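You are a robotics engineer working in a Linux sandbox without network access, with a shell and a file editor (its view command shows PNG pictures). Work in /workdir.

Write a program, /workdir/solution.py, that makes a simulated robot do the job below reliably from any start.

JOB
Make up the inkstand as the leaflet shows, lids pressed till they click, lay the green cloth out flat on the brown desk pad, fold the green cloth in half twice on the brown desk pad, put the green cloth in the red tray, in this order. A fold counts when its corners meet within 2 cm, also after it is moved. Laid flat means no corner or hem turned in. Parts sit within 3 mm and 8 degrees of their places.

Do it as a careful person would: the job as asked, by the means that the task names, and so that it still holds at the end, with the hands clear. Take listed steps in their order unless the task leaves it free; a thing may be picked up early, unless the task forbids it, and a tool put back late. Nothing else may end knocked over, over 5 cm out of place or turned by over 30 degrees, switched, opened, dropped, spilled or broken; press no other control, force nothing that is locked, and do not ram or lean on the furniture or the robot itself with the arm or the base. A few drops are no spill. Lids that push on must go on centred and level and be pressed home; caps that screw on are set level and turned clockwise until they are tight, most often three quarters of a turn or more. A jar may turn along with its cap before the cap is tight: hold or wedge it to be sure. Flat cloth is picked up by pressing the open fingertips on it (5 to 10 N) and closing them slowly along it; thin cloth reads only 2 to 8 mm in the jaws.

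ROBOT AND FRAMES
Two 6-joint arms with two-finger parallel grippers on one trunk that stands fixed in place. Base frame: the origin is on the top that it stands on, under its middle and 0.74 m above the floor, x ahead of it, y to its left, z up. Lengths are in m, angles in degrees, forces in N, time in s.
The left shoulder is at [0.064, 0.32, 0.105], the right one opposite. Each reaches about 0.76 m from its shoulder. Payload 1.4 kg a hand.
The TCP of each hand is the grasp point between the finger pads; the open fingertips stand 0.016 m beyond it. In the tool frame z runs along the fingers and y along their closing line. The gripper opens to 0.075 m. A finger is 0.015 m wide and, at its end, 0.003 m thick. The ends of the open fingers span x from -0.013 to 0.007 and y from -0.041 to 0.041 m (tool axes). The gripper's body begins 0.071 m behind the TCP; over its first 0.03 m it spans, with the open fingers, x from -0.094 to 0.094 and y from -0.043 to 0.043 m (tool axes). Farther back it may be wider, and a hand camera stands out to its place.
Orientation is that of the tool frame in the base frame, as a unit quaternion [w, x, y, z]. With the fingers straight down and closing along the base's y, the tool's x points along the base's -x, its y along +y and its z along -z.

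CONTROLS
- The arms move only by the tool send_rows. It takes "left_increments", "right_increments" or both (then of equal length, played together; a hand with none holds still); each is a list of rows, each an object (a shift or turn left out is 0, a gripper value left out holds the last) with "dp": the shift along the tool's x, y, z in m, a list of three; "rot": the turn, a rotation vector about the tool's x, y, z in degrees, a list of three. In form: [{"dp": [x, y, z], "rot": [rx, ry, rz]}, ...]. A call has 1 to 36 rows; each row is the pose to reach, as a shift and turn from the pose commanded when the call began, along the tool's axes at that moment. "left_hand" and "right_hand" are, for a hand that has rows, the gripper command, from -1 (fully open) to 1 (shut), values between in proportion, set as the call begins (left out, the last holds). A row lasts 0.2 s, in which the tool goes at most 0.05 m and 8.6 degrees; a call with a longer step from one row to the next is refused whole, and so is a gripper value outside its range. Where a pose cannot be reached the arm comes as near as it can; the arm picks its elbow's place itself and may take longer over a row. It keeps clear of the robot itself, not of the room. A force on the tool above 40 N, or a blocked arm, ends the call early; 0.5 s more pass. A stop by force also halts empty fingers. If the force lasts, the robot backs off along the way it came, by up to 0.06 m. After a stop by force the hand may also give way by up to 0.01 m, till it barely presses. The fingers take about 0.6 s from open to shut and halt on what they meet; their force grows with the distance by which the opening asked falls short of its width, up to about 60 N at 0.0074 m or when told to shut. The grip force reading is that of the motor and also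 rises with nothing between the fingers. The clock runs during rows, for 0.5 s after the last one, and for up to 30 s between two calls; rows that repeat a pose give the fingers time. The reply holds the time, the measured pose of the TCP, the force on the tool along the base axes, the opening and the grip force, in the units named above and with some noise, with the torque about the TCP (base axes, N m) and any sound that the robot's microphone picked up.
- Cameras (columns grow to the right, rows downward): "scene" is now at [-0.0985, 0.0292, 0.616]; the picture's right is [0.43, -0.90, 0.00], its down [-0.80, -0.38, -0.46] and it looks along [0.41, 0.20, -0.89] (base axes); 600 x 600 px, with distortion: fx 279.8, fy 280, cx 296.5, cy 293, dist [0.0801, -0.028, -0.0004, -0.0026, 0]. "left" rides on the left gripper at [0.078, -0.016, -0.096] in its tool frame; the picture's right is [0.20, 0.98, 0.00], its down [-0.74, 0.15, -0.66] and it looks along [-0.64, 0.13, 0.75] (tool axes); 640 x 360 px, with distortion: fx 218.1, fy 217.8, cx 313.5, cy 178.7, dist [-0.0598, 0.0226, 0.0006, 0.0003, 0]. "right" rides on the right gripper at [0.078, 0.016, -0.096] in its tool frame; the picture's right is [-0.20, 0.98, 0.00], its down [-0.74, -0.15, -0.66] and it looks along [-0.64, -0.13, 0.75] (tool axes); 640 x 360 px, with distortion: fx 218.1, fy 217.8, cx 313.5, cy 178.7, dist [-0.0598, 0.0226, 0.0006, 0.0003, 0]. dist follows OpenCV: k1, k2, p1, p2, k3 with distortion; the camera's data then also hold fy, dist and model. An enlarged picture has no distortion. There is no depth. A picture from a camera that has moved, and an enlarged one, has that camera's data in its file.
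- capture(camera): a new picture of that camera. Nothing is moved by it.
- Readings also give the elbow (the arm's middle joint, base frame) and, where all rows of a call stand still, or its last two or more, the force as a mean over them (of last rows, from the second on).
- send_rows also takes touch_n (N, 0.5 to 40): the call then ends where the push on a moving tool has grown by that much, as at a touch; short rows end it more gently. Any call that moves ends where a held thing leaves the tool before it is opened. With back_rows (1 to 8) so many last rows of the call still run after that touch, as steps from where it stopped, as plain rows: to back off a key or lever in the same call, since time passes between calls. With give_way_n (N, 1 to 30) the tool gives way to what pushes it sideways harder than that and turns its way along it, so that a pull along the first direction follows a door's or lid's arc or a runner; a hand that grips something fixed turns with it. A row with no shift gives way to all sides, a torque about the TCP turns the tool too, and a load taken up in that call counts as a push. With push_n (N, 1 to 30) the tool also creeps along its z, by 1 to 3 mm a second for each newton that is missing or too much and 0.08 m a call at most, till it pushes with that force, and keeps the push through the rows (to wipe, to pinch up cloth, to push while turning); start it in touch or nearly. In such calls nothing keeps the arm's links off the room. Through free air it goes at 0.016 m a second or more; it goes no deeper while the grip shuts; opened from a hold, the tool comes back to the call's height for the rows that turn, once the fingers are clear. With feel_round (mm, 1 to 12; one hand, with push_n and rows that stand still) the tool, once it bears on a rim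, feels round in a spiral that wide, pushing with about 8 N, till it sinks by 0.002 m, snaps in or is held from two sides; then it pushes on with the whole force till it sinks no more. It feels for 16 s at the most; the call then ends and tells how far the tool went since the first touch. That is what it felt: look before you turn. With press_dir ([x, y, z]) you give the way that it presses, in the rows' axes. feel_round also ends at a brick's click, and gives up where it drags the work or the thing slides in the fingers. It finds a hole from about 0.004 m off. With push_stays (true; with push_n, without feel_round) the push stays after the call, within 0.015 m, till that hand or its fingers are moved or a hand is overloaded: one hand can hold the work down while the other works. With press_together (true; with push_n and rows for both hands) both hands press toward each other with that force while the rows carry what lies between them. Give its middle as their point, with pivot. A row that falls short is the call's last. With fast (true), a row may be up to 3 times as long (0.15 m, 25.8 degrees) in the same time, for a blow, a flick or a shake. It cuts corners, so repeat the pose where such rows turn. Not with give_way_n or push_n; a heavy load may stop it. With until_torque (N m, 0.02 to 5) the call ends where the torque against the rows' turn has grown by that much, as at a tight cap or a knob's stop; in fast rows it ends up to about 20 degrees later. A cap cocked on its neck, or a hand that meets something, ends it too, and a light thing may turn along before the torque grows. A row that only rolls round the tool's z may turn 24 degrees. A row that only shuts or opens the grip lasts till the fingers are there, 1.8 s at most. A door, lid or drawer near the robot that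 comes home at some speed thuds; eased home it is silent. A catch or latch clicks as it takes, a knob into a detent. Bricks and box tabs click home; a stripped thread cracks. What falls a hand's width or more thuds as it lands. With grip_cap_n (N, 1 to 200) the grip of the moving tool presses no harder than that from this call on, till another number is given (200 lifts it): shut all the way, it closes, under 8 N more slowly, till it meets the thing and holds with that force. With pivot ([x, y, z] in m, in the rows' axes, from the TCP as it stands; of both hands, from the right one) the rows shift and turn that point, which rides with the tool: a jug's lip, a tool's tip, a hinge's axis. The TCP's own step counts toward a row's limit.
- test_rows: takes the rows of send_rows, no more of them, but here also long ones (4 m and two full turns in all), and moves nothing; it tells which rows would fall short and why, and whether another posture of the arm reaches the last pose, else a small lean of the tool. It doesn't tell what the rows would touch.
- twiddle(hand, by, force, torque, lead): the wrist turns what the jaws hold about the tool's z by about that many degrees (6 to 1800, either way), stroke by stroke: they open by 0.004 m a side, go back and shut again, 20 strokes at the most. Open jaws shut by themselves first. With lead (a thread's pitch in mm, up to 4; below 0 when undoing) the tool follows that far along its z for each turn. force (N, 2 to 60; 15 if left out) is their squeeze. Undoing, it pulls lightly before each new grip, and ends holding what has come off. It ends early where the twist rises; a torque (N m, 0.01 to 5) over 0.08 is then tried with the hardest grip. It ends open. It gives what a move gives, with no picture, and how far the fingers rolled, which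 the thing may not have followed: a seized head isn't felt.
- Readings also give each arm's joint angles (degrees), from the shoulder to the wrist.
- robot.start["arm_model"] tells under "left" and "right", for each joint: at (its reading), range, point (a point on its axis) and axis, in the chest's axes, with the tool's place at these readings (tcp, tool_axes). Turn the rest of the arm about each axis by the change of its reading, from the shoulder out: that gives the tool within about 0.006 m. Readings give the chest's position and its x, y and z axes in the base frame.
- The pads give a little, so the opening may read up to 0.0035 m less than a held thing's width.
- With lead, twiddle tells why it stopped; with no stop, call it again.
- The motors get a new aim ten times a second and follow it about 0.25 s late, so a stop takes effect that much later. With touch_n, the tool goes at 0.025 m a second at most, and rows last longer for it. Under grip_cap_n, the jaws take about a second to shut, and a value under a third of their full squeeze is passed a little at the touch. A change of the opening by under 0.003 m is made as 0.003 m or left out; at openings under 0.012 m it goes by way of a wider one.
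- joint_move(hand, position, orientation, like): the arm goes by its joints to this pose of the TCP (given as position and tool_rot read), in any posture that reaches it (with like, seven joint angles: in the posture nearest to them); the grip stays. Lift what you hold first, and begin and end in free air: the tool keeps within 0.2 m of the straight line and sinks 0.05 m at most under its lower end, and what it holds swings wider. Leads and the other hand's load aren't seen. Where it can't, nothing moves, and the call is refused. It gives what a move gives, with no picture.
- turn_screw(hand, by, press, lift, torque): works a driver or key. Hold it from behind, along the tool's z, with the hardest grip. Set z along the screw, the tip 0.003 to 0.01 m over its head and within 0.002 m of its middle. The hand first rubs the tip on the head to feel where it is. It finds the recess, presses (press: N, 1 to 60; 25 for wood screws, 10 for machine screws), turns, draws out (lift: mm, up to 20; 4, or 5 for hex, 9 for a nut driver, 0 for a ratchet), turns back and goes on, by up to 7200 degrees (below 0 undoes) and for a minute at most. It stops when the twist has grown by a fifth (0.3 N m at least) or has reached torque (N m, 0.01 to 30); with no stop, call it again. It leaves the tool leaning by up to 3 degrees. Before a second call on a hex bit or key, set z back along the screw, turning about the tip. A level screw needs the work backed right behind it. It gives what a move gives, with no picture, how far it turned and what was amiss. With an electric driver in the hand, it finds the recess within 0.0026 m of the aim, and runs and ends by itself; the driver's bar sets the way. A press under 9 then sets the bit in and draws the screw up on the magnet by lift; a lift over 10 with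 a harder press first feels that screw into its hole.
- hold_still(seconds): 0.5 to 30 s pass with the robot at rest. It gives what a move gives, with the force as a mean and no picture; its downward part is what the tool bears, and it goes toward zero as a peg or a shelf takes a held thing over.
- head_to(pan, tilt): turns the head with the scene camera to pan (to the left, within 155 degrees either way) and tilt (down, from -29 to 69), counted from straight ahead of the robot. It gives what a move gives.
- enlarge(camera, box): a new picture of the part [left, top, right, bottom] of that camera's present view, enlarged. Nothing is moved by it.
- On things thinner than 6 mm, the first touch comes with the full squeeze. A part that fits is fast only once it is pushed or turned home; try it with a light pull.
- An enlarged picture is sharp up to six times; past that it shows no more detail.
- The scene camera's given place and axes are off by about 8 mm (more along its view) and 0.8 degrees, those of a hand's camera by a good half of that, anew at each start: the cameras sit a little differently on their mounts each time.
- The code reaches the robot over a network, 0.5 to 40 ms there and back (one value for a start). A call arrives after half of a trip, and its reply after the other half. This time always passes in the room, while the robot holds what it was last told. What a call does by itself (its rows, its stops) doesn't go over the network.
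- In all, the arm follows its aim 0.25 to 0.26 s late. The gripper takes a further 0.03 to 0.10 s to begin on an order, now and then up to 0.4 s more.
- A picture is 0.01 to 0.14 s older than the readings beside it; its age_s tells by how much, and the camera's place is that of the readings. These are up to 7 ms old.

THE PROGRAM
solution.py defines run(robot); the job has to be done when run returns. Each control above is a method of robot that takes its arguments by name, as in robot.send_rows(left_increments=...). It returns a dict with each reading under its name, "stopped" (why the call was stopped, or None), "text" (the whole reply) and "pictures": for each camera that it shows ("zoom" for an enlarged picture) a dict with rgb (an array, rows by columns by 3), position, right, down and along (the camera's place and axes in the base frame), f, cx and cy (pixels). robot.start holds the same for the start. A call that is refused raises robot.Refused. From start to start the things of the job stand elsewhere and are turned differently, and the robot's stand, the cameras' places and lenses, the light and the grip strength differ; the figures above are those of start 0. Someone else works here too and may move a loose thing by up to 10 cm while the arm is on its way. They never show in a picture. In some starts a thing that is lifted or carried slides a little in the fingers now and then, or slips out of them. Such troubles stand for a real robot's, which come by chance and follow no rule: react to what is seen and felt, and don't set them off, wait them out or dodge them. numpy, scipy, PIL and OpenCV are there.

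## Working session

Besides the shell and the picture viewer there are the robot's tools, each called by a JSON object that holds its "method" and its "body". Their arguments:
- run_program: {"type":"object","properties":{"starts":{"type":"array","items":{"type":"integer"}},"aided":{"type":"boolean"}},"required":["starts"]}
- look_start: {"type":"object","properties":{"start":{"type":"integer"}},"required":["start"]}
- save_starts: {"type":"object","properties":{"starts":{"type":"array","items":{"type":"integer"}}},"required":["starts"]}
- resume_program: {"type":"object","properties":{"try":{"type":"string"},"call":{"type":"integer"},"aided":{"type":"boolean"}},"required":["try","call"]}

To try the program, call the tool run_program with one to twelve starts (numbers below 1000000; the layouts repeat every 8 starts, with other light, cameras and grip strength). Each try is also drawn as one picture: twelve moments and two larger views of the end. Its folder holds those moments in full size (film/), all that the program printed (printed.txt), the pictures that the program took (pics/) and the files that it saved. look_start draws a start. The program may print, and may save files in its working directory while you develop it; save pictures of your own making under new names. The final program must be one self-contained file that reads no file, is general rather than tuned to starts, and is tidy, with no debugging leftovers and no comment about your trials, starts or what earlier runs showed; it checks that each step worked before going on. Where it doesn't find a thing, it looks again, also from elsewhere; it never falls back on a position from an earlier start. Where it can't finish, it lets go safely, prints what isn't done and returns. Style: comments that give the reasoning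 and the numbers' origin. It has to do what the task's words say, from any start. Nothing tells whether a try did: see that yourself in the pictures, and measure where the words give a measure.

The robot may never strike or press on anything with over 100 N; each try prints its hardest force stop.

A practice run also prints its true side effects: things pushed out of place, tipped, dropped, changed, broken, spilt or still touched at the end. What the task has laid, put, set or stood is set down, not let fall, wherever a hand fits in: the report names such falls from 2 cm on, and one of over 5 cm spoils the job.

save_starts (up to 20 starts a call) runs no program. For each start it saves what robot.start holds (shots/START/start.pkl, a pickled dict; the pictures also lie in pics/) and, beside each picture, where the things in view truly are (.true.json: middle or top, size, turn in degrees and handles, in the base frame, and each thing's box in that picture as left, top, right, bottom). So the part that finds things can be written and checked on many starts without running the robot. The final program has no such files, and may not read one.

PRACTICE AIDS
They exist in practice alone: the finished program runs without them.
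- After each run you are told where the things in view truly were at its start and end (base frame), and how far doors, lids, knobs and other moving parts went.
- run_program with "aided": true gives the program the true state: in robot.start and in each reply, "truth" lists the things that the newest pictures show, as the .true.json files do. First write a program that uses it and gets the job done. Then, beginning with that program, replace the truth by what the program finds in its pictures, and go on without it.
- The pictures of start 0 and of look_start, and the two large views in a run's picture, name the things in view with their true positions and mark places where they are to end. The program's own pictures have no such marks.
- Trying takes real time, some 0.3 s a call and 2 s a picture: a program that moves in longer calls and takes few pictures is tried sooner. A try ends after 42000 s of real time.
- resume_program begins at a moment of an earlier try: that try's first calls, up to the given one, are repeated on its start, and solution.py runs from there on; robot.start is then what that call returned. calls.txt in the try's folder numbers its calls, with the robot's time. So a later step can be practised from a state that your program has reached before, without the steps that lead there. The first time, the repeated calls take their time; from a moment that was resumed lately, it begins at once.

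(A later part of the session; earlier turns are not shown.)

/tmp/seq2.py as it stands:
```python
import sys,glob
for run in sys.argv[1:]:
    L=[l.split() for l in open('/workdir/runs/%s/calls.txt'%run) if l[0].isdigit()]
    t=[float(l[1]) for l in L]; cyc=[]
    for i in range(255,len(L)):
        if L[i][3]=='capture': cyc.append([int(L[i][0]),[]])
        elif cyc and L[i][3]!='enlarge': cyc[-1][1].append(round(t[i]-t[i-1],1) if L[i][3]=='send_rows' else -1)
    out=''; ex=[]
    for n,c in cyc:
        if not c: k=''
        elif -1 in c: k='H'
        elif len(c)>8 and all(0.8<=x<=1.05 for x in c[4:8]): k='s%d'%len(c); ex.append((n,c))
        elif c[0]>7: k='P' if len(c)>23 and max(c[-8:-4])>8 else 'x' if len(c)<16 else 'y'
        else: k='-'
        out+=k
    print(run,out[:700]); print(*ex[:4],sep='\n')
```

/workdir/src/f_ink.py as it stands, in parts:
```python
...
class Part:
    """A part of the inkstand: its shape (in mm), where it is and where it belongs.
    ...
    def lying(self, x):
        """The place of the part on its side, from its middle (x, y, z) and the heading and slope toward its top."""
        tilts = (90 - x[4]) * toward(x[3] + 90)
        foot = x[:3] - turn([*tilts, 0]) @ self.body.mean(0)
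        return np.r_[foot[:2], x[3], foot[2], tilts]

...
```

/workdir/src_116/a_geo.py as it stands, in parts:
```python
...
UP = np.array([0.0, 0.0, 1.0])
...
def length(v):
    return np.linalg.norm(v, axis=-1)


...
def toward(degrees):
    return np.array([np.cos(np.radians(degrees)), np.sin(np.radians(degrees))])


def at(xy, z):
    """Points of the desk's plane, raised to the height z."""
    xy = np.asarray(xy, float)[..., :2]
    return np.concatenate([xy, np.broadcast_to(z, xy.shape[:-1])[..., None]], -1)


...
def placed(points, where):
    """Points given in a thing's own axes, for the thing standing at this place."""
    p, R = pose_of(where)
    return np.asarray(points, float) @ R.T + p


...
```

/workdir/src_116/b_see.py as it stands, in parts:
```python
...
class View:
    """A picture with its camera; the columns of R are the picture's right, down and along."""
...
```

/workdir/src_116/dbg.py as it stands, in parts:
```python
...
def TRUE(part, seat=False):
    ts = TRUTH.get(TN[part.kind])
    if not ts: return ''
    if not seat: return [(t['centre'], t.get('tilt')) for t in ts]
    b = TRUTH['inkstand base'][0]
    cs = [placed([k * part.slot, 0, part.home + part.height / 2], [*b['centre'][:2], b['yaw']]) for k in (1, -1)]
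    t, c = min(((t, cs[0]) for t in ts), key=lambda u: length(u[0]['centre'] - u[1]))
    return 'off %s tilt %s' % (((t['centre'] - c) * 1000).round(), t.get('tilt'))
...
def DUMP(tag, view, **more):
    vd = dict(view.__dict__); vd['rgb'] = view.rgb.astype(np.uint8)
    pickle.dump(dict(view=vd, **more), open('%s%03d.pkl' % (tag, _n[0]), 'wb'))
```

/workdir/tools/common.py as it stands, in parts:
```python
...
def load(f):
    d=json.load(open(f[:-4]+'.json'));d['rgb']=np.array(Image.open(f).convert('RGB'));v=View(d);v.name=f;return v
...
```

```bash
cd /workdir && cat src/c_rig.py && cat src/dbg.py
```

```text
# ------------------------------------------------------------------- arms

FULL_OPENING = 0.076  # m of opening for a gripper command of -1; the jaws stop at 0.075
TIP = 0.016           # the fingertips stand this far beyond the TCP
TOE, HEEL = 0.006, -0.008  # the flat end of a finger along the tool's x, felt by pressing it down aslant
# Each start has its own errors. The arm: six joint offsets and the sag of three joints (degrees)
# and a shift of the whole (m). A camera: turn (degrees) and shift (m) on its mount, and its lens.
ARM_SD = [1.2, 1.0, 1.0, 3.0, 3.0, 3.0, 0.7, 1.2, 1.2, 0.012, 0.012, 0.006]
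HAND_CAMERA_SD = [0.5] * 3 + [0.006] * 3 + [0.006] * 3
HEAD_CAMERA_SD = [0.9] * 3 + [0.010] * 3 + [0.006] * 3
PLAY_SD = [0.08, 0.08, 0.08, 0.2, 0.2, 0.2]  # degrees; backlash, different after every move
TIPS = np.array([0.004, 0.0, TIP])  # the point between the very ends of the fingers
BACK = -0.025  # behind this x, and behind the left arm, stands the leaflet
EASEL = rot('y', -30)[:, 0]  # the way it faces; it leans back, so the arm may reach over its foot
POLE = np.r_[[[0, 0, 0.02, 0.055]], chain([0, 0, 0.06, 0.036], [-0.16, 0, 0.58, 0.036], 16)]  # bears the head
# The plate on which the left arm stands.
FOOT_PLATE = np.concatenate([chain([x, 0.205, 0, 0.012], [x, 0.395, 0, 0.012], 12) for x in (0.035, 0.06, 0.082)])


def over(tips, R):
    """The pose that puts the fingertips at this point."""
    return np.asarray(tips, float) - R @ TIPS, R


def between(a, b, share):
    return a[0] + (b[0] - a[0]) * share, a[1] @ turn(turn_of(a[1].T @ b[1]) * share)


def rows_for(a, b, step):
    """Rows needed between two poses; 7 degrees a row stay under the limit of 8.6."""
    return max(1, int(np.ceil(max(length(b[0] - a[0]) / step, length(turn_of(a[1].T @ b[1])) / 7))))


def true_joints(q, errors):
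    """Joint angles as they truly are, from those read. A joint sags as its load reaches out."""
    upper, fore, hand = np.radians([q[1], q[1] + q[2] - ELBOW_STRAIGHT, q[1] + q[2] + q[3]])
    hand_out = np.sin(hand) * np.sin(np.radians(q[4]))
    fore_out = np.sin(fore) - 1 + 0.3 * hand_out
    sag = errors[6:9] * [np.sin(upper) - 0.3 + 0.7 * fore_out, fore_out, hand_out]
    return q + errors[:6] + np.r_[0, sag, 0, 0]


class Posture:
    """An arm in some pose, and its room to each limit: 1 or more is comfortable, at 0 it is met.

    The robot keeps clear of itself by its readings, so that part is judged by them too.
    """

    def __init__(self, arm, pose, opening=None):
        self.pose, read = pose, arm.as_read(pose)
        shape = hand_balls(arm.side, arm.opening if opening is None else opening)
        hand, links, (upper, fore) = carried(shape, pose), link_balls(arm.side, *pose), link_balls(arm.side, *read)
        self.balls = np.concatenate([hand, *links])
        self.as_read = np.r_[carried(shape, read), upper, fore]
        q, short = inverse(arm.side, *read), length(arm.truly(read)[0] - pose[0])
        joints = np.r_[np.minimum(q - RANGES[:, 0], RANGES[:, 1] - q), q[2] - ELBOW_STRAIGHT - 10 - 1000 * short]
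        bulky, laden = hand[hand[:, 3] > 0.015], np.r_[hand, links[1], carried(arm.load, pose)]
        desk, outer = (bulky[:, 2] - bulky[:, 3]).min(), np.r_[hand, links[0][-1:]] if arm.side == 'left' else hand
        things = min([gap(laden, balls) for balls in arm.rig.obstacles.values()] + [desk])
        easel = ((outer[:, :3] - [BACK, 0, 0]) @ EASEL - outer[:, 3]).min()
        itself = gap(self.as_read[:len(shape)], np.r_[upper, POLE])
        self.room = np.r_[joints / 8, itself / 0.015, things / 0.01, easel / 0.012]

    def apart(self, other):
        """Room to the other arm; the balls may fall short of its true shape by 10 mm."""
        return min(gap(self.balls, other.balls) / 0.018, gap(self.as_read, other.as_read) / 0.022)


class Arm:
    """One arm. All poses that go in and out are true ones; only aim and read are the motors'."""

    def __init__(self, rig, side):
        self.rig, self.side = rig, side
        start = rig.robot.start
        self.take_readings(start)
        self.aim, self.opening = self.read, self.width
        self.load = np.zeros((0, 4))  # balls that fill what it holds, in the tool's axes
        self.yaw, self.tilt = 0.0, (0, 0, 0)  # how it last stood on the cloth
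        self.inner = 0  # the side, along the tool's y, of the finger that lies under scooped cloth
        model, camera = start['arm_model'][side], View(start['pictures'][side])
        R = Rotation.from_matrix(np.array(model['tool_axes']).T).as_matrix()
        self.mount = (R.T @ (camera.p - self.read[0]), R.T @ camera.R)
        self.lens = camera.moved(*self.mount)  # the whole picture, in the tool's axes
        self.unknowns = [side + ' arm', side + ' camera']
        rig.model.add(self.unknowns[0], 0.0, ARM_SD)
        rig.model.add(self.unknowns[1], 0.0, HAND_CAMERA_SD)

    def take_readings(self, reply):
        w, x, y, z = reply[self.side + '_tool_rot']
        self.read = (np.array(reply[self.side + '_position'], float), Rotation.from_quat([x, y, z, w]).as_matrix())
        self.width = reply[self.side + '_width']; self.SQ = reply[self.side + '_finger_force']
        self.force = np.array(reply[self.side + '_ft_force'], float)  # DEBUG

    def truly(self, pose):
        errors = self.rig.model[self.unknowns[0]]
        p, R = forward(self.side, true_joints(inverse(self.side, *pose), errors))
        return p + errors[9:], R

    def as_read(self, pose):
        errors = self.rig.model[self.unknowns[0]]
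        wanted = inverse(self.side, pose[0] - errors[9:], pose[1])
        q = wanted
        for _ in range(3):
            q = q + wanted - true_joints(q, errors)
        return forward(self.side, q)

    @property
    def pose(self):
        return self.truly(self.read)

    @property
    def goal(self):
        return self.truly(self.aim)

    @property
    def tips(self):
        p, R = self.pose
        return p + R @ TIPS

    @property
    def spot(self):
        p, R = self.goal
        return p + sole(R)

    @property
    def other(self):
        return self.rig.right if self is self.rig.left else self.rig.left

    def outward(self, point):
        return heading(np.asarray(point)[:2] - FOOT[self.side][:2])

    @property
    def posture(self):
        return Posture(self, self.goal)

    def ease(self, pose, other=None, opening=None):
        posture = Posture(self, pose, opening)
        return min(posture.room.min(), posture.apart(other) if other else np.inf)

    def lean(self, tips, yaw, pitch=0):
        """The pose for the fingertips at this point that leans in or out no more than it must."""
        out = self.outward(tips)
        wanted = down(np.clip(wrap(yaw - out), -105, 105), pitch)
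        tried = []
        for tilt in sorted(range(-60, 101, 3), key=abs):
            pose = over(tips, rot('z', out) @ rot('y', -tilt) @ wanted)
            tried.append((self.ease(pose), pose))
            if tried[-1][0] >= 1:
                break
        return max(tried, key=lambda option: option[0])[1]

    def raised(self, pose, rise):
        """A pose this much higher. The wrist cannot keep the fingers down up there, so they may lean out."""
        tips, out = pose[0] + pose[1] @ TIPS + rise * UP, self.outward(pose[0])
        for tilt in range(0, 60, 2):
            high = over(tips, rot('z', out) @ rot('y', -tilt) @ rot('z', -out) @ pose[1])
            if inverse(self.side, *self.as_read(high))[3] < RANGES[3, 1] - 4:
                break
        return high

    def line(self, p, R=None, step=0.03, start=None):
        start = start or self.goal
        end = (np.asarray(p, float), start[1] if R is None else R)
        n = rows_for(start, end, step)
        return [between(start, end, k / n) for k in range(1, n + 1)]

    def sweep(self, p, R, step=0.035, start=None):
        """Poses on the way along which all joints turn evenly, so that none meets its limit."""
        a, b = (inverse(self.side, *self.as_read(pose)) for pose in (start or self.goal, (np.asarray(p, float), R)))
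        n = 2
        while True:
            poses = [forward(self.side, a + (b - a) * k / n) for k in range(n + 1)]
            worst = max(max(length(u[0] - v[0]) / step, length(turn_of(u[1].T @ v[1])) / 7)
                        for u, v in zip(poses, poses[1:]))
            if worst <= 1:
                return [self.truly(pose) for pose in poses[1:]]
            n = max(n + 1, int(n * worst))

    def way(self, p, R, start=None):
        """A clear way through free air: one sweep, or else two by the shortest of many detours."""
        ends, other = [start or self.goal, (np.asarray(p, float), R)], self.other.posture
        a, b = (inverse(self.side, *self.as_read(pose)) for pose in ends)
        least = min(1.0, *(self.ease(pose, other) for pose in ends)) - 0.15
        lowest = min((p + R @ TIPS)[2] for p, R in ends) - 0.015

        def clear(q):
            pose = self.truly(forward(self.side, q))
            return (pose[0] + pose[1] @ TIPS)[2] > lowest and self.ease(pose, other) > least

        def open_between(a, b):
            return all(map(clear, np.linspace(a, b, 2 + int(np.abs(b - a).max() / 2.5))))

        if open_between(a, b):
            return self.sweep(*ends[1], start=ends[0])
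        rng = np.random.default_rng(0)
        detours = a + (b - a) * rng.random((600, 6)) + rng.normal(size=(600, 6)) * np.linspace(5, 45, 600)[:, None]
        for q in sorted(detours, key=lambda q: length(q - a) + length(q - b)):
            if (RANGES[:, 0] < q).all() and (q < RANGES[:, 1]).all() and open_between(q, a) and open_between(q, b):
                first = self.sweep(*self.truly(forward(self.side, q)), start=ends[0])
                return first + self.sweep(*ends[1], start=first[-1])
        raise Trouble('the %s arm finds no clear way' % self.side)

    def go(self, p, R, **options):
        return self.follow(self.way(p, R), **options)

    def follow(self, poses, opening=None, **options):
        return self.rig.play({self: poses}, {} if opening is None else {self: opening}, **options)

    def move(self, p, R=None, step=0.03, **options):
        return self.follow(self.line(p, R, step), **options)

    def grip(self, opening, rows=3, **options):
        return self.follow([self.goal] * rows, opening, rest=0, **options)

    def camera(self, view, x):
        """The view as it truly is, given x: the errors of arm and camera and the joints' play."""
        p, R = forward(self.side, true_joints(view.joints, x[:12]) + x[21:27])
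        p = p + x[9:12]
        return view.moved(p + R @ (self.mount[0] + x[15:18]), R @ turn(x[12:15]) @ self.mount[1], x[18:21])

    def from_tool(self, view, x=None):
        """The view in the tool's axes."""
        x = self.rig.model[self.unknowns[1]] if x is None else x
        return view.moved(self.mount[0] + x[3:6], turn(x[:3]) @ self.mount[1], x[6:9])

    def look(self, points=None, border=10):
        """A picture from the hand; with points (in the tool's axes), enlarged around them."""
        view = self.rig.shoot(self.side, self.from_tool(self.lens), points, border)
        return self.adopt(view)

    def adopt(self, view):
        R = view.R @ self.mount[1].T
        view.joints, view.width = inverse(self.side, view.p - R @ self.mount[0], R), self.width
        return self.camera(view, np.r_[self.rig.model.belief(self.unknowns)[0], np.zeros(6)])

    def fingers_in(self, view, grow=0.002):
        """An image that is 1 where the gripper hides the view (hulls measured in its pictures)."""
        mask, local = np.zeros(view.rgb.shape[:2], np.float32), self.from_tool(view)
        finger = np.array([[0.007, 0, 0.017], [0.007, 0.004, 0.017], [0.0, 0, 0.017], [0.009, 0.008, -0.006],
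                           [0.009, 0.027, -0.052], [0.009, 0, -0.052], [-0.035, 0, -0.045], [-0.08, 0, -0.07],
                           [-0.03, 0.03, -0.08], [-0.015, 0, -0.012]])
        hulls = [(finger + [0, view.width / 2, 0]) * [1, s, 1] for s in (-1, 1)]
        hulls.append(np.array([[x, y, z] for y in (-0.07, 0.07) for x, z in ((-0.095, -0.066), (0.0, -0.11))]))
        for hull in hulls:
            corners = cv2.convexHull(np.round(np.clip(local.project(hull), -9999, 9999)).astype(np.int32))
            cv2.fillConvexPoly(mask, corners, 1.0)
            cv2.polylines(mask, [corners], True, 1.0, 1 + int(2 * grow * view.f[0] / 0.12))
        return mask


class Rig:
    """The robot, with a model of the errors of its arms and cameras that it fits as it looks."""

    def __init__(self, robot):
        self.robot, self.model, self.obstacles, self.clicked = robot, Estimate(), {}, False
        self.pad_colour, self.brink, self.rehearsing = None, None, False
        self.model.add('head camera', 0.0, HEAD_CAMERA_SD)
        self.left, self.right = Arm(self, 'left'), Arm(self, 'right')
        self.arms = (self.right, self.left)
        self.head = View(robot.start['pictures']['scene'])

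    def play(self, paths, openings=None, rest=2, free=True, **options):
        """Move the arms along their lists of poses, together.

        rest rows let the lagging arms arrive. free says that the move ends touching nothing.
        """
        n = max(len(path) for path in paths.values()) + rest
        paths = {arm: [arm.as_read(pose) for pose in path] for arm, path in paths.items()}
        paths = {arm: path + path[-1:] * (n - len(path)) for arm, path in paths.items()}
        for arm, opening in (openings or {}).items():
            arm.opening = opening
            options[arm.side + '_hand'] = float(np.clip(1 - 2 * opening / FULL_OPENING, -1, 1))
        if self.rehearsing:
            for arm, path in paths.items():
                arm.aim, arm.read, arm.width = path[-1], path[-1], max(arm.opening, 2 * EMPTY)
            return
        done = 0
        while done < n:
            # A call takes 36 rows, and a turn is told without ambiguity up to half a circle.
            count = 1
            while done + count < n and count < 36 and all(
                    length(turn_of(arm.aim[1].T @ path[done + count][1])) < 165 for arm, path in paths.items()):
                count += 1
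            rows = {arm.side + '_increments': [{'dp': (arm.aim[1].T @ (p - arm.aim[0])).tolist(),
                                                'rot': turn_of(arm.aim[1].T @ R).tolist()}
                                               for p, R in path[done:done + count]] for arm, path in paths.items()}
            try:
                reply = self.robot.send_rows(**rows, **options)
            except self.robot.Refused as refusal:
                raise Trouble(str(refusal)) from refusal
            done += count
            short = np.array(re.findall(r'short by ([\d.]+) m and ([\d.]+) deg', reply['text']) or [[9, 9]], float)
            reply['cut'] = bool(reply['stopped']) or ('out of reach' in reply['text'] and (short > [0.004, 6]).any())
            self.clicked |= any(sound in line for line in reply['text'].splitlines() if line.startswith('heard')
                                for sound in ('snap', 'click'))
            for arm in (self.left, self.right):
                arm.take_readings(reply)
            for arm, path in paths.items():
                arm.aim = path[done - 1]
                # Stops and pushes shift the commanded pose unseen; at rest it is the pose read.
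                astray = length(arm.aim[0] - arm.read[0]) > 0.002 or length(turn_of(arm.aim[1].T @ arm.read[1])) > 0.8
                if reply['cut'] or 'push_n' in options or (free and rest and done == n and astray):
                    arm.aim = arm.read
            if reply['cut']:
                raise Trouble(reply['stopped'] or 'a pose was out of reach')

    def can_do(self, action):
        """Whether the arms have room for all moves of an action, which is only thought through."""
        states, self.rehearsing = [dict(vars(arm)) for arm in self.arms], True
        try:
            action()
            return True
        except Trouble:
            return False
        finally:
            self.rehearsing = False
            for arm, state in zip(self.arms, states):
                vars(arm).update(state)

    def travel(self, stations, step=0.025, **options):
        """Take the arms through their lists of poses, reaching each station at the same moment."""
        paths = {arm: [arm.goal] for arm in stations}
        for poses in zip(*stations.values()):
            n = max(rows_for(path[-1], pose, step) for path, pose in zip(paths.values(), poses))
            for path, pose in zip(paths.values(), poses):
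                path += [between(path[-1], pose, k / n) for k in range(1, n + 1)]
        both = [list(map(Posture, self.arms, poses))
                for poses in zip(*(paths.get(arm, itertools.repeat(arm.goal)) for arm in self.arms))]
        room = [right.apart(left) for right, left in both]
        if min(room) < min(0.15, room[0] - 0.1):
            raise Trouble('the arms would meet')
        if self.rehearsing and (min(room) < 0.45 or min(each.room.min() for pair in both for each in pair) < 0.2):
            raise Trouble('the arms would have too little room to spare')
        return self.play({arm: path[1:] for arm, path in paths.items()}, **options)

    def shoot(self, camera, whole, points, border):
        if points is None:
            return View(self.robot.capture(camera=camera)['pictures'][camera])
        uv = whole.project(points).reshape(-1, 2)
        low, high = np.clip(uv.min(0) - border, 0, whole.size), np.clip(uv.max(0) + border, 0, whole.size)
        half = whole.size / 2 * max(((high - low) / whole.size).max(), 1 / 6)  # sharp up to six times
        middle = np.clip((low + high) / 2, half, whole.size - half)
        box = np.round(np.r_[middle - half, middle + half]).astype(int).tolist()
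        return View(self.robot.enlarge(camera=camera, box=box)['pictures']['zoom'])

    def turn_head(self, pan, tilt):
        self.robot.head_to(pan=pan, tilt=tilt)
        self.head = self.shoot('scene', self.head, None, 0)

    def head_camera(self, view, x):
        p, R = view.given
        return view.moved(p + R @ x[3:6], R @ turn(x[:3]), x[6:9])

    def look(self, points=None, border=6):
        """A picture from the head; with points, enlarged around them."""
        return self.adopt(self.shoot('scene', self.adopt(self.head), points, border))

    def adopt(self, view):
        view.given = (view.p, view.R)
        return self.head_camera(view, self.model['head camera'])




def push(arm, poses, force, opening=None, **options):
    return arm.follow(poses, opening, rest=0, push_n=force, press_dir=(arm.aim[1].T @ -UP).tolist(), **options)


def press(arm, force, rows=4):
    """Creep down until the hand bears with this force; it goes on pressing afterwards."""
    for _ in range(6):
        before = arm.tips[2]
        push(arm, [arm.goal] * rows, force)
        if before - arm.tips[2] < 0.0015:
            return
# ---- development only
import time, pickle, os, sys
from PIL import Image
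np.set_printoptions(precision=4, suppress=True, linewidth=220, legacy='1.25')
CAP = [2300]; _n = [0]; _log = open('log.txt', 'a'); _T0 = time.time(); _calls = [0]; _t = [0.0]; TRUTH = {}
def LOG(*a):
    print('[%d %.0fs]' % (_calls[0], _t[0]), *a, file=_log, flush=True)
def SAVE(name, im):
    _n[0] += 1
    Image.fromarray(np.clip(im, 0, 255).astype(np.uint8)).save('d%03d_%s.jpg' % (_n[0], name.split(' ')[0]), quality=88)
    return _n[0]
def DRAW(v, Es, sc=1):
    im = cv2.resize(np.clip(v.rgb if hasattr(v, 'rgb') else v, 0, 255).astype(np.uint8), None, fx=sc, fy=sc, interpolation=cv2.INTER_CUBIC)
    for E, col in zip(Es, [(0, 255, 0), (255, 0, 255), (0, 255, 255), (0, 0, 255)] * 9):
        for q in np.asarray(E).reshape(-1, 2):
            cv2.circle(im, tuple(int(round(t)) for t in np.clip((q + 0.5) * sc - 0.5, -9, 9999)), 1, col, -1)
    return im
def DEBUG_FIT(name, fit):
    uv = fit.outline(fit.x)[:, 0]
    im = DRAW(fit.view, [uv[fit.found], uv[~fit.found]])
    im[cv2.Canny((fit.hidden * 255).astype(np.uint8), 50, 100) > 0] = (0, 0, 255)
    k = SAVE(name, im)
    LOG('fit', k, name, 'n', fit.count, 'share %.2f surprise %.1f rms %.2f' % (fit.share, fit.surprise, fit.misfit(fit.x).std() if fit.count else 0))
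class Spy:
    def __init__(s, robot):
        s._r = robot; s.start = robot.start; s.Refused = robot.Refused; s.note(robot.start)
    def note(s, r):
        T = r.get('truth') or []
        if isinstance(T, dict): T = T.get('things', [])
        for n in set(t['name'] for t in T): TRUTH[n] = [t for t in T if t['name'] == n]
    def __getattr__(s, k):
        def f(**kw):
            if _t[0] > CAP[0]: raise SystemError('time cap')
            r = getattr(s._r, k)(**kw); _calls[0] += 1; _t[0] = r.get('t', _t[0]); s.note(r)
            if k not in ('capture', 'enlarge'):
                extra = [l for l in r['text'].split('\n') if not l.startswith(('left_', 'right_', 'chest', 'head', 't:', 'left joints allow', 'right joints allow', 'stops so far'))]
                if extra: LOG('   >>', k, extra)
                if any('would meet' in l or 'leant' in l for l in extra): LOG('   POSES', [r[a + b] for a in ('left', 'right') for b in ('_position', '_tool_rot', '_width')])
            return r
        return f
def CLOTH(tag=''):
    for t in TRUTH.get('green cloth', []):
        LOG('CLOTH', tag, t.get('own_corners'), t.get('lies_open'), t.get('top_z'), {k: t[k] for k in t if k not in ('name', 'centre', 'corners', 'top_z', 'own_corners', 'lies_open', 'box')})
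def MARK(rig, tag, **extra):
    m = rig.model
    pickle.dump(dict(model=(m.slots, m.x, m.prior, m.sd, m.cov), arms=[(a.aim, a.opening, a.mount, a.lens.__dict__) for a in (rig.left, rig.right)], head=rig.head.__dict__, start=rig.robot.start, calls=_calls[0], extra=extra, state=[{k: getattr(a, k) for k in ('yaw', 'tilt', 'inner') if hasattr(a, k)} for a in (rig.left, rig.right)], more={k: {n: b for n, b in v.items() if isinstance(n, str)} | {'%s %s' % (n.name, n.slot): b for n, b in v.items() if not isinstance(n, str) and 'ink' not in extra} if k == 'obstacles' else v for k, v in rig.__dict__.items() if k not in ('robot', 'model', 'left', 'right', 'head', 'arms')}), open('mark_%s.pkl' % tag, 'wb'))
    LOG('MARK', tag)
def RESUME(robot, path, call=0):
    d = pickle.load(open(path, 'rb')); robot = Spy(robot); robot.start = d['start']; rig = Rig(robot); m = rig.model
    m.slots, m.x, m.prior, m.sd, m.cov = d['model']; rig.head.__dict__ = d['head']; _calls[0] = call or d['calls']
    r = robot.hold_still(seconds=0.5)
    for a, s in zip((rig.left, rig.right), d['arms']):
        a.aim, a.opening, a.mount, a.lens.__dict__ = s; a.take_readings(r)
    for a, s in zip((rig.left, rig.right), d.get('state', ())): a.__dict__.update(s)
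    rig.__dict__.update(d.get('more', {}))
    return rig, d['extra']
PADBOX = at(np.array([[0, 0], [0.45, 0], [0.45, 0.42], [0.1, 0.42]]), 0.0)
def SHOT(rig, tag, z=0.0):
    v = rig.look(np.r_[PADBOX, at(np.array([[0.25, 0.15]]), z)]); SAVE(tag, v.rgb); CLOTH(tag); return v
def CORNERS():
    return np.array(TRUTH['green cloth'][0]['own_corners'])
def TEST(arm, poses):
    rows = [{'dp': (arm.aim[1].T @ (p - arm.aim[0])).tolist(), 'rot': turn_of(arm.aim[1].T @ R).tolist()} for p, R in map(arm.as_read, poses)]
    return arm.rig.robot._r.test_rows(**{arm.side + '_increments': rows})['text']
def PATCH(rig, tag, marks=(), z=0.002):
    P = Patch(rig, z); SHOWP(P, tag, marks); return P
def SHOWP(P, tag, marks=()):
    im = CLOTH_PLAN.picture(P.view, 0.002)[0]
    pts = [CLOTH_PLAN.pixel(P.rim[::3]), CLOTH_PLAN.pixel(CORNERS()) if TRUTH else []]
    im = DRAW(im * (170 / np.percentile(im[..., 0], 70)), pts)
    for q in pts[1]: cv2.circle(im, tuple(int(t) for t in q), 4, (255, 0, 255), 1)
    for m in marks: cv2.circle(im, tuple(int(t) for t in CLOTH_PLAN.pixel(np.asarray(m))), 6, (0, 255, 255), 2)
    k = SAVE(tag, im[::-1, ::-1][30:480, 70:620]); CLOTH('%d %s area %.2f' % (k, tag, P.area / CLOTH_SIDE ** 2))
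    pickle.dump((P.rim, P.view.__dict__, CORNERS() if TRUTH else None), open('patch%03d.pkl' % k, 'wb')) if 0 else None
HB = np.array([[0.38, 0.38, 0], [0.38, -0.05, 0.32], [0.38, 0.38, 0.32], [0.38, -0.05, 0.]])
def SEE(rig, tag, B=None):
    v = rig.look(HB if B is None else B); CLOTH(tag); SAVE(tag, DRAW(v, [[], v.project(CORNERS())] if TRUTH else [])[80:520]); return v
def NEAR(rig, tag, p, r=0.05):
    v = rig.look(np.asarray(p) + r * AROUND, 0); SAVE(tag, cv2.resize(v.rgb, (300, 300), interpolation=cv2.INTER_AREA) * 1.2); return v
def HAND(arm, tag):
    v = arm.look(TIPS + 0.04 * AROUND, 0); SAVE(tag, cv2.resize(v.rgb[:, 140:500], (300, 300), interpolation=cv2.INTER_AREA) * 1.2); return v
def HANDS(rig):
    return np.vstack([cv2.resize(arm.look(TIPS + [0, arm.inner * arm.width / 2, -0.01] + 0.035 * AROUND, 0).rgb[:, 140:500], (300, 300), interpolation=cv2.INTER_AREA) * 1.2 for arm in rig.arms])
TURN = [float(os.environ.get('TURN', 35))]
def WHERE(e):
    import traceback; return [f.name for f in traceback.extract_tb(e.__traceback__)][1:]
TN = {'inkwell': 'inkwell', 'lid': 'inkwell lid', 'socket': 'pen socket', 'shaker': 'sand shaker', 'pen': 'desk pen'}
def ERR(part, where):
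    c = placed([0, 0, part.height / 2], where); ts = TRUTH.get(TN[part.kind])
    if not ts: return ''
    t = min(ts, key=lambda t: length(t['centre'] - c))
    return 'err %s tilt %s' % (((c - t['centre']) * 1000).round(1), t.get('tilt')) + (' yaw %.1f' % wrap(where[2] - t['yaw'], 90) if part.kind == 'inkwell' else '')
def TRUE(part, seat=False):
    ts = TRUTH.get(TN[part.kind])
    if not ts: return ''
    if not seat: return [(t['centre'], t.get('tilt')) for t in ts]
    b = TRUTH['inkstand base'][0]
    cs = [placed([k * part.slot, 0, part.home + part.height / 2], [*b['centre'][:2], b['yaw']]) for k in (1, -1)]
    t, c = min(((t, cs[0]) for t in ts), key=lambda u: length(u[0]['centre'] - u[1]))
    return 'off %s tilt %s' % (((t['centre'] - c) * 1000).round(), t.get('tilt'))
def SPREAD(tag):
    if not TRUTH: return
    c = CORNERS(); LOG('SPREAD', tag, '%.0f' % (1000 * cdist(c, c).max()), ((c - c.mean(0)) * 1000).round().astype(int).tolist(), c.mean(0).round(3), TRUTH['green cloth'][0].get('top_z'))
def run(robot):
    import traceback
    try: main(robot)
    except Exception as e: LOG('FAILED', repr(e), [(f.name, f.lineno) for f in traceback.extract_tb(e.__traceback__)][1:])
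def START():
    return int(os.getcwd().split('start')[-1]) if 'start' in os.getcwd() else 0
def DUMP(tag, view, **more):
    vd = dict(view.__dict__); vd['rgb'] = view.rgb.astype(np.uint8)
    pickle.dump(dict(view=vd, **more), open('%s%03d.pkl' % (tag, _n[0]), 'wb'))
```

```bash
cd /workdir && cat src/m_cloth.py && ls runs/*/exam*.pkl | wc -l && grep -n "class EdgeFit" -A75 src/b_see.py
```

```text
# ------------------------------------------------------------------ cloth

CLOTH_SIDE = 0.31
CLOTH_PLAN = Plan((-0.08, -0.36), (0.50, 0.52), 0.001)
GATHER = 0.045  # the opening from which a pinch begins
NIP = 0.0004  # this opening holds a ridge of cloth with some 10 N; shut hard, the fingers mat its layers together
EMPTY = 0.0008  # half of what one layer reads between shut fingers
HEAP = 0.24 * CLOTH_SIDE ** 2  # the most that a crumpled cloth covers
STRIDE = 0.002  # between the points of an outline of the cloth


def behind_robot(rig, view, z):
    """The cells of the plan that the robot hides, or nearly hides, from its head."""
    robot = behind(view, np.r_[rig.left.posture.balls, rig.right.posture.balls, POLE[:8], FOOT_PLATE], 0.015)
    return sample(robot, view.project(at(CLOTH_PLAN.xy, z))) > 0


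def cloth_in(rig, view, z, hidden):
    """The cells of the plan that show cloth in a picture.

    In any light, green is 1.26 times as high against red on grey things as on the pad, and 2 times
    on the cloth. Its sheen is grey, so grey counts where nothing but the pad could be in view.
    """
    uv, pad = view.project(at(CLOTH_PLAN.xy, z)), rig.model['pad']
    rgb, seen = sample(blur(view.rgb, 1.0), uv) + 0.1, view.inside(uv)
    bare = (np.abs((CLOTH_PLAN.xy - pad[:2]) @ rot('z', pad[2])[:2, :2]).max(-1) < PAD_SIDE / 2 - 0.006) & seen & ~hidden
    ratio = rgb[..., 1] / rgb[..., 0]
    if bare.any() and np.percentile(ratio[bare], 3) < 0.86:
        rig.pad_colour = np.median(rgb[bare & (ratio < 1.08 * np.percentile(ratio[bare], 3))], 0)
    red, green, _ = rig.pad_colour
    sure = rgb[..., 1] > 1.40 * green / red * rgb[..., 0] + 1.5
    sheen = bare & (ratio > 1.16 * green / red) & (rgb[..., 0] < 0.8 * red)
    mask = ndimage.binary_opening(seen & (sure | sheen), iterations=1)
    return largest(ndimage.binary_closing(mask, iterations=2), sure)


class Patch:
    """The cloth as the head sees it, taken to lie at the height z."""

    def __init__(self, rig, z=0.002):
        points = None
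        for _ in range(2):
            self.view = rig.look(points, 14)
            self.hidden = behind_robot(rig, self.view, z)
            mask = cloth_in(rig, self.view, z, self.hidden)
            if mask.sum() * CLOTH_PLAN.cell ** 2 < 0.03 * CLOTH_SIDE ** 2:
                raise Trouble('the cloth is not to be seen')
            points = at(CLOTH_PLAN.xy[mask][::37], z)
        self.trace(ndimage.binary_fill_holes(mask), CLOTH_PLAN.picture(self.view, z)[0][..., 1])

    def trace(self, mask, light):
        """Find the outline, and the creases: where the shading changes by 2.5 % a millimetre."""
        self.mask, self.area = mask, mask.sum() * CLOTH_PLAN.cell ** 2
        self.middle = CLOTH_PLAN.xy[mask].mean(0)
        self.depth = ndimage.distance_transform_edt(mask) * CLOTH_PLAN.cell
        self.creased = ndimage.gaussian_gradient_magnitude(np.log(light + 5), 1.3) > 0.025
        contour = cv2.findContours(mask.astype(np.uint8), cv2.RETR_EXTERNAL, cv2.CHAIN_APPROX_NONE)[0][0]
        rim = ndimage.gaussian_filter1d(CLOTH_PLAN.place(contour[:, 0]), 1.0, axis=0, mode='wrap')
        way = np.r_[0, np.cumsum(length(np.diff(rim, axis=0)))]
        self.rim = np.stack([np.interp(np.arange(0, way[-1], STRIDE), way, part) for part in rim.T], -1)

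    def stretch(self, i, j):
        """The outline from its point i on to j."""
        return np.roll(self.rim, -i, 0)[:(j - i) % len(self.rim) + 1]

    def roughness(self, i, j):
        """The creased share of the 25 mm of cloth that border a stretch of the outline."""
        band = (self.depth > 0.006) & (self.depth < 0.025)
        near = cdist(CLOTH_PLAN.xy[band][::3], self.stretch(i, j)[::4]).min(1) < 0.025
        return self.creased[band][::3][near].mean()

    def legs(self, reach):
        n = round(reach / STRIDE)
        return np.roll(self.rim, -n, 0) - self.rim, np.roll(self.rim, n, 0) - self.rim

    def angles(self, reach):
        """The inner angle of the outline at each of its points, between legs of this length."""
        ahead, back = (np.degrees(np.arctan2(leg[:, 1], leg[:, 0])) for leg in self.legs(reach))
        return (back - ahead) % 360

    def cornerness(self, i):
        """Up to 1 for a true corner lying flat: folds are rounded, and meet a hem at any angle."""
        near, far = self.angles(0.012)[i], self.angles(0.03)[i]
        square = np.exp(-((near - 97) / 22) ** 2 - ((far - 93) / 16) ** 2)
        return max(square, 0.4 * (near < 90 and far < 90))

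    def vertices(self, widest=150):
        angle = (self.angles(0.012) + self.angles(0.03)) / 2
        return np.flatnonzero((angle == ndimage.minimum_filter1d(angle, 17, mode='wrap')) & (angle < widest))

    def within(self, point, depth):
        """The nearest place that lies this far inside the outline."""
        inside = CLOTH_PLAN.xy[self.depth >= depth]
        return inside[length(inside - point).argmin()]

    def along_hem(self, i, way, depth=0.009):
        """Places for two fingertips just inside the outline, from its point i on (way: 1 or -1)."""
        outer = self.within(self.rim[i % len(self.rim)], depth)
        ahead = np.roll(self.rim, -i, 0)[::way]
        inner = self.within(ahead[np.argmax(length(ahead - outer) > GATHER)], depth)
        return outer, outer + GATHER * unit(inner - outer)

    def bulge(self, i, way):
        """How far the next 6 cm of the outline stray from a straight line."""
        leg = np.roll(self.rim, -i, 0)[::way][3:30]
        return np.ptp(leg @ toward(heading(leg[-1] - leg[0]) + 90))

    def hems(self):
        """Stretches (doubt, i, j) of the outline that may be a hem lying open: long, straight, smooth, from a corner."""
        bends = cv2.approxPolyDP(self.rim.astype(np.float32), 0.007, True)[:, 0]
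        ends, found = list(self.vertices(145)), []
        ends += [i for i in cdist(bends, self.rim).argmin(1) if length(self.rim[ends] - self.rim[i]).min() > 0.025]
        for i, j in itertools.permutations(ends, 2):
            stretch, chord = self.stretch(i, j), self.rim[j] - self.rim[i]
            if length(chord) > 0.09 and len(stretch) * STRIDE < 1.4 * length(chord):
                crooked = np.ptp(stretch @ toward(heading(chord) + 90))
                whole = abs(length(chord) - CLOTH_SIDE) < 0.017 and crooked < 0.015 and self.area > 0.6 * CLOTH_SIDE ** 2
                misfit = np.interp(length(chord), [0.09, 0.16, 0.31, 0.33, 0.36], [3.5, 2, 0, 0, 4])
                found.append((misfit - 4 * whole + crooked / 0.02 + 8 * self.roughness(i, j)
                              - 1.5 * (self.cornerness(i) + self.cornerness(j)), i, j))
        return sorted(found)

    def far_edge(self, width, slack=0.035):
        """The right and left ends of a straight edge of this width that faces away from the robot, if there is one."""
        found, corners = [], self.vertices(130)
        for i in corners:
            for j in corners:
                edge, way = self.rim[j] - self.rim[i], (j - i) % len(self.rim) * STRIDE
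                if abs(length(edge) - width) < slack and way < 1.12 * length(edge) and abs(heading(edge) - 90) < 45:
                    found.append((abs(length(edge) - width), i, j))
        return self.rim[list(min(found)[1:])] if found else None

    def onto_far_edge(self, ends):
        """Two points shifted along x onto the line that fits the far edge between them, where no hand hides it."""
        columns = np.flatnonzero(self.mask.any(0))
        edge = CLOTH_PLAN.xy[-1 - self.mask[::-1, columns].argmax(0), columns]
        edge = edge[(edge[:, 1] > ends[0, 1] + 0.04) & (edge[:, 1] < ends[1, 1] - 0.025)]
        slope, offset = stats.theilslopes(edge[:, 0], edge[:, 1])[:2]
        return np.c_[offset + slope * ends[:, 1], ends[:, 1]]

    def far_corners(self):
        return self.rim[(self.rim @ [[1, 1], [-1, 1]]).argmax(0)]

    def near_corners(self):
        return self.rim[(self.rim @ [[-1, -1], [-1, 1]]).argmax(0)]

    def in_plain_view(self, points):
        return sample(self.hidden.astype(np.float32), CLOTH_PLAN.pixel(points)) == 0

    def quadrangle(self):
        """Corners of the four straight sides that fit the outline: near left, near right, far right, far left."""
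        box = cv2.boxPoints(cv2.minAreaRect(self.rim.astype(np.float32))).astype(float)
        out = unit(box - np.roll(box, 1, 0)) + unit(box - np.roll(box, -1, 0))
        corners = box[np.argsort([(heading(v) - 90) % 360 for v in out])]
        for _ in range(3):
            nearest = np.where(self.in_plain_view(self.rim), self.off_sides(corners).argmin(0), 4)
            if np.bincount(nearest, minlength=4)[:4].min() < 5:
                break
            lines = [cv2.fitLine(self.rim[nearest == k] * 1000, cv2.DIST_L1, 0, 0.01, 0.01).ravel() for k in range(4)]
            lines = np.array([[-dy, dx, (dy * x - dx * y) / 1000] for dx, dy, x, y in lines], float)
            crossings = np.cross(np.roll(lines, 1, 0), lines)
            corners = crossings[:, :2] / crossings[:, 2:]
        return corners

    def bluntness(self):
        """By how much the outline falls short of each of those corners."""
        return cdist(self.quadrangle(), self.rim).min(1)

    def off_sides(self, corners):
        """Distances of the outline's points from each side of a polygon."""
        sides, ways = np.roll(corners, -1, 0) - corners, self.rim - corners[:, None]
        share = np.clip(np.einsum('kni,ki->kn', ways, sides) / length(sides)[:, None] ** 2, 0, 1)
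        return length(ways - share[..., None] * sides[:, None])


47
193:class EdgeFit:
194-    """Lays an outline that depends on some unknowns onto the edges of a picture.
195-
196-    outline(x) gives the edge elements in pixels; x0 and cov say what is known of x beforehand.
197-    hidden is an image that is 1 where something else is known to be in front.
198-    """
199-
200-    def __init__(self, view, outline, x0, cov, tint, hidden, strong):
201-        self.view, self.outline, self.tint, self.hidden, self.strong = view, outline, tint, hidden, strong
202-        values, vectors = np.linalg.eigh(cov)
203-        self.x0, self.root = np.array(x0, float), vectors * np.sqrt(np.maximum(values, 1e-18))
204-        z = self.search()
205-        for reach in (6.0, 3.5, 2.5, 2.5):
206-            z = self.refine(z, reach)
207-        self.x, self.surprise = self.x0 + self.root @ z, float(length(z))
208-        self.found &= np.abs(self.misfit(self.x, True)) < 1.0
209-        self.count = int(self.found.sum())
210-        self.share = self.count / max(self.visible(outline(self.x)[:, 0]).sum(), 1)
211-        self.clarity = self.count * self.share ** 4
212-
213-    def visible(self, uv):
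214-        return self.view.inside(uv) & (sample(self.hidden, uv) < 0.5)
215-
216-    def search(self):
217-        """Random search from coarse to fine, in units of the prior's standard deviations."""
218-        rng = np.random.default_rng(0)
219-        z, scale = np.zeros(len(self.x0)), 1.3
220-        while True:
221-            elements, J = jacobian(lambda w: self.outline(self.x0 + self.root @ w), z, np.full(len(z), 0.01))
222-            near = np.flatnonzero(self.view.inside(elements[:, 0], -40))
223-            if len(near) < 8:
224-                return z
225-            near = near[::1 + len(near) // 160]
226-            elements, J = elements[near], J[near, 0]
227-            spread = scale * np.median(np.sqrt((J ** 2).sum((1, 2))))
228-            if spread < 2.5:
229-                return z
230-            soft = min(max(spread / 7, 1.0), 8.0)
231-            image, across = np.log(blur(self.view.rgb, soft) + 10), normals(elements) * 1.5 * soft
232-            tries = z + scale * rng.normal(size=(2500, len(z))) * (np.arange(2500) > 0)[:, None]
233-            uv = elements[:, 0] + ((tries - z) @ J.reshape(-1, len(z)).T).reshape(len(tries), -1, 2)
234-            tint = self.tint if self.tint.ndim == 1 else self.tint[near]
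235-            rise = np.tanh(contrast(sample(image, uv + across) - sample(image, uv - across), tint) / self.strong)
236-            seen = self.visible(uv)
237-            score = (rise * seen).sum(1) / np.maximum(seen.sum(1), 0.8 * np.median(seen.sum(1)) + 1)
238-            # Keep only the part of the step that shows in the picture.
239-            flat, best = J.reshape(-1, len(z)), tries[score.argmax()]
240-            z = np.linalg.solve(flat.T @ flat + np.eye(len(z)) * len(flat) * (soft / 8) ** 2, flat.T @ (flat @ best))
241-            scale *= 0.45
242-
243-    def refine(self, z, reach):
244-        elements = self.outline(self.x0 + self.root @ z)
245-        self.points, self.across, self.found = find_edges(self.view, elements, self.tint, reach, self.strong / 10)
246-        self.found &= self.visible(self.points)
247-        for _ in range(3):
248-            r, J = jacobian(lambda w: self.misfit(self.x0 + self.root @ w), z, np.full(len(z), 0.001))
249-            weight = 1 / (1 + (r / (reach / 5)) ** 2) / 0.5 ** 2  # an edge is good to half a pixel
250-            self.information = J.T @ (J * weight[:, None]) + np.eye(len(z))
251-            z = z - np.linalg.solve(self.information, J.T @ (r * weight) + z)
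252-        return z
253-
254-    def misfit(self, x, everywhere=False):
255-        """Pixels between the outline and the edges found."""
256-        r = ((self.outline(x)[:, 0] - self.points) * self.across).sum(1)
257-        return r if everywhere else r[self.found]
258-
259-
260-def locate(view, outline, z, tint, strong, plan, yaws):
261-    """Search a plan for a level outline at the height z: its (x, y, yaw) and a score up to 1."""
262-    image, seen = plan.picture(view, z)
263-    image = contrast(np.log(blur(image, 1.0) + 10), tint).astype(np.float32)
264-    slope = np.dstack(np.gradient(image)) * 3 / strong
265-    size = np.maximum(length(slope), 1e-6)
266-    slope = (slope * (np.tanh(size) / size * seen)[..., None]).astype(np.float32)
267-    half = int(length(outline[:, 0, :2]).max() / plan.cell) + 2
268-    slope = np.pad(slope, ((half, half), (half, half), (0, 0)))
```

```bash
cd /workdir && cat > /tmp/ex2.py <<'E'
exec(open('/workdir/tools/lib.py').read())
import time
LOG=lambda *a:None
DEBUG_FIT=lambda *a:None; DUMP=lambda *a,**k:None; TRUE=lambda *a:None
rng=np.random.default_rng(1)
def ex(self,view,hidden,spot):
    guesses = [np.r_[spot[:2], 0, spot[2], 0, 0], np.r_[spot[:2], 0, spot[2] + self.height, 0, 180]]
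    guesses += [self.lying(np.r_[spot + self.width / 2 * UP, way, 0]) for way in range(0, 360, 15)]
    fits = [self.fit(view, hidden, guess, [0.004, 0.004, 0.01, 0.002, 3, 3]) for guess in guesses]
    return max(fits,key=lambda f:f.clarity)
n=0
for f in sorted(glob.glob('/workdir/runs/*/exam*.pkl')):
    d=pickle.load(open(f,'rb'))
    if d['kind'][0]!='socket': continue
    v=View.__new__(View); v.__dict__=d['view']; v.rgb=v.rgb.astype(np.float32); h=d['hidden'].astype(np.float32)
    p=Part(*d['kind'],0); t=min(d['truth'],key=lambda t:length(np.array(t[0])[:2]-d['spot'][:2]))
    n+=1
    if n>9: break
    spot=at(np.array(t[0])[:2]+0.012*toward(rng.random()*360),d['spot'][2]); out=[]; t0=time.time()
    for k in range(2):
        fit=ex(p,v,h,spot); m=placed([0,0,p.height/2],fit.x); spot=at(m,d['spot'][2])
        out.append('%s tilt %.0f sh %.2f n %d'%(((m-t[0])*1000).round(),length(fit.x[4:]),fit.share,fit.count))
    print(f[14:],t[1],*out,'%.0fs'%(time.time()-t0),sep=' | ')
E
python3 /tmp/ex2.py; grep -n "def behind" -A12 src/b_see.py src/a_geo.py src/d_cal.py | head -30
```

```text
113_start86/exam037.pkl | 0 | [-9.  4. -3.] tilt 0 sh 0.92 n 133 | [-9.  4. -3.] tilt 0 sh 0.92 n 132 | 6s
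113_start86/exam048.pkl | 91 | [11. -4. 10.] tilt 0 sh 0.00 n 0 | [11. -4. 10.] tilt 0 sh 0.00 n 0 | 0s
113_start86/exam059.pkl | 91 | [ 7.  9. 10.] tilt 0 sh 0.00 n 0 | [ 7.  9. 10.] tilt 0 sh 0.00 n 0 | 1s
113_start86/exam070.pkl | 91 | [11. -4. 10.] tilt 0 sh 0.00 n 0 | [11. -4. 10.] tilt 0 sh 0.00 n 0 | 1s
113_start87/exam074.pkl | 0 | [ 4.  1. -1.] tilt 1 sh 0.86 n 124 | [ 4.  1. -1.] tilt 1 sh 0.85 n 123 | 5s
113_start87/exam078.pkl | 0 | [ 5.  2. -1.] tilt 1 sh 0.79 n 114 | [ 5.  2. -1.] tilt 1 sh 0.84 n 121 | 5s
113_start88/exam045.pkl | 0 | [ 1.  5. -0.] tilt 0 sh 0.90 n 130 | [ 2.  6. -1.] tilt 0 sh 0.92 n 132 | 6s
113_start89/exam053.pkl | 0 | [-10.   1.  -1.] tilt 0 sh 0.96 n 138 | [-10.   1.  -1.] tilt 0 sh 0.96 n 138 | 6s
113_start89/exam064.pkl | 91 | [-11.  -4.   5.] tilt 0 sh 0.00 n 0 | [-11.  -4.   5.] tilt 0 sh 0.00 n 0 | 1s
src/b_see.py:96:def behind(view, balls, margin):
src/b_see.py-97-    """An image that is 1 where these balls hide the view, or come within the margin of doing so."""
src/b_see.py-98-    hidden = np.zeros(view.rgb.shape[:2], np.float32)
src/b_see.py-99-    for *middle, radius in balls[(balls[:, :3] - view.p) @ view.R[:, 2] > balls[:, 3] + margin]:
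src/b_see.py-100-        hidden[silhouette(view, middle + (radius + margin) * AROUND)] = 1
src/b_see.py-101-    return hidden
src/b_see.py-102-
src/b_see.py-103-
src/b_see.py-104-class Plan:
src/b_see.py-105-    """A grid over the desk; the first index runs along x, the second along y."""
src/b_see.py-106-
src/b_see.py-107-    def __init__(self, low, high, cell):
src/b_see.py-108-        self.low, self.cell = np.array(low, float), cell
```

```bash
cd /workdir && python3 /tmp/seq2.py runs/116_start20[0134789] runs/116_start21[01] | cut -c1-420; cat /tmp/ly.py | head -40
```

```text
exec(open('/workdir/tools/lib.py').read())
st=pickle.load(open('/workdir/runs/117_start202/mark_ink.pkl','rb'))
num=lambda f:int(f.split('/')[-1].split('_')[0]); ims=[]; out=[]
last=[None]; 
def LOG(*a): last[0]=a
for run in sorted(glob.glob('/workdir/runs/116_*')):
    if run[-3:] in('202','205','206'): continue
    rig=Rig(Fake(st['start'])); q=[run+'/pics/003_scene.png',run+'/pics/004_zoom.png']
    for a, s in zip((rig.left, rig.right), st['arms']): a.aim=a.read=s[0]
    rig.look=lambda *a: rig.adopt(View(loadpic(q.pop(0)))); learn_pad(rig); patch_from(rig,run+'/pics/010_scene.png')
    zs=[f for f in sorted(glob.glob(run+'/pics/*_zoom.png'),key=num) if num(f)>330 and Image.open(f).size==(600,600)]; prev=None
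    for f in zs:
        d=json.load(open(f[:-4]+'.json'))
        try: P=patch_from(rig,f)
        except Exception: continue
        A=P.area/CLOTH_SIDE**2; ex=np.ptp(P.rim,axis=0); k='half' if 0.42<A<0.6 and ex[0]<0.21 and ex[1]>0.28 else 'turned' if 0.42<A<0.6 and ex[1]<0.22 and ex[0]>0.27 else 'quarter' if 0.2<A<0.33 and ex.max()<0.22 else None
        if k and k!=prev:
            layers_meet(P); l=last[0]; is_oblong(P,*{'half':(HALF,CLOTH_SIDE),'turned':(CLOTH_SIDE,HALF),'quarter':(HALF,HALF)}[k],0.015)
            print(run[-3:],num(f),k,*l,*last[0][:5]); out.append((run[-3:],num(f),k,P.rim,P.creased,P.depth.astype(np.float32),CLOTH_PLAN.picture(P.view,0.002)[0].astype(np.uint8)))
        prev=k
pickle.dump(out,open('/tmp/ly.pkl','wb'))Traceback (most recent call last):
  File "/tmp/seq2.py", line 3, in <module>
    L=[l.split() for l in open('/workdir/runs/%s/calls.txt'%run) if l[0].isdigit()]
                          ~~~~^^^^^^^^^^^^^^^^^^^^^^^^^^^^^^^^^^
FileNotFoundError: [Errno 2] No such file or directory: '/workdir/runs/runs/116_start200/calls.txt'
```

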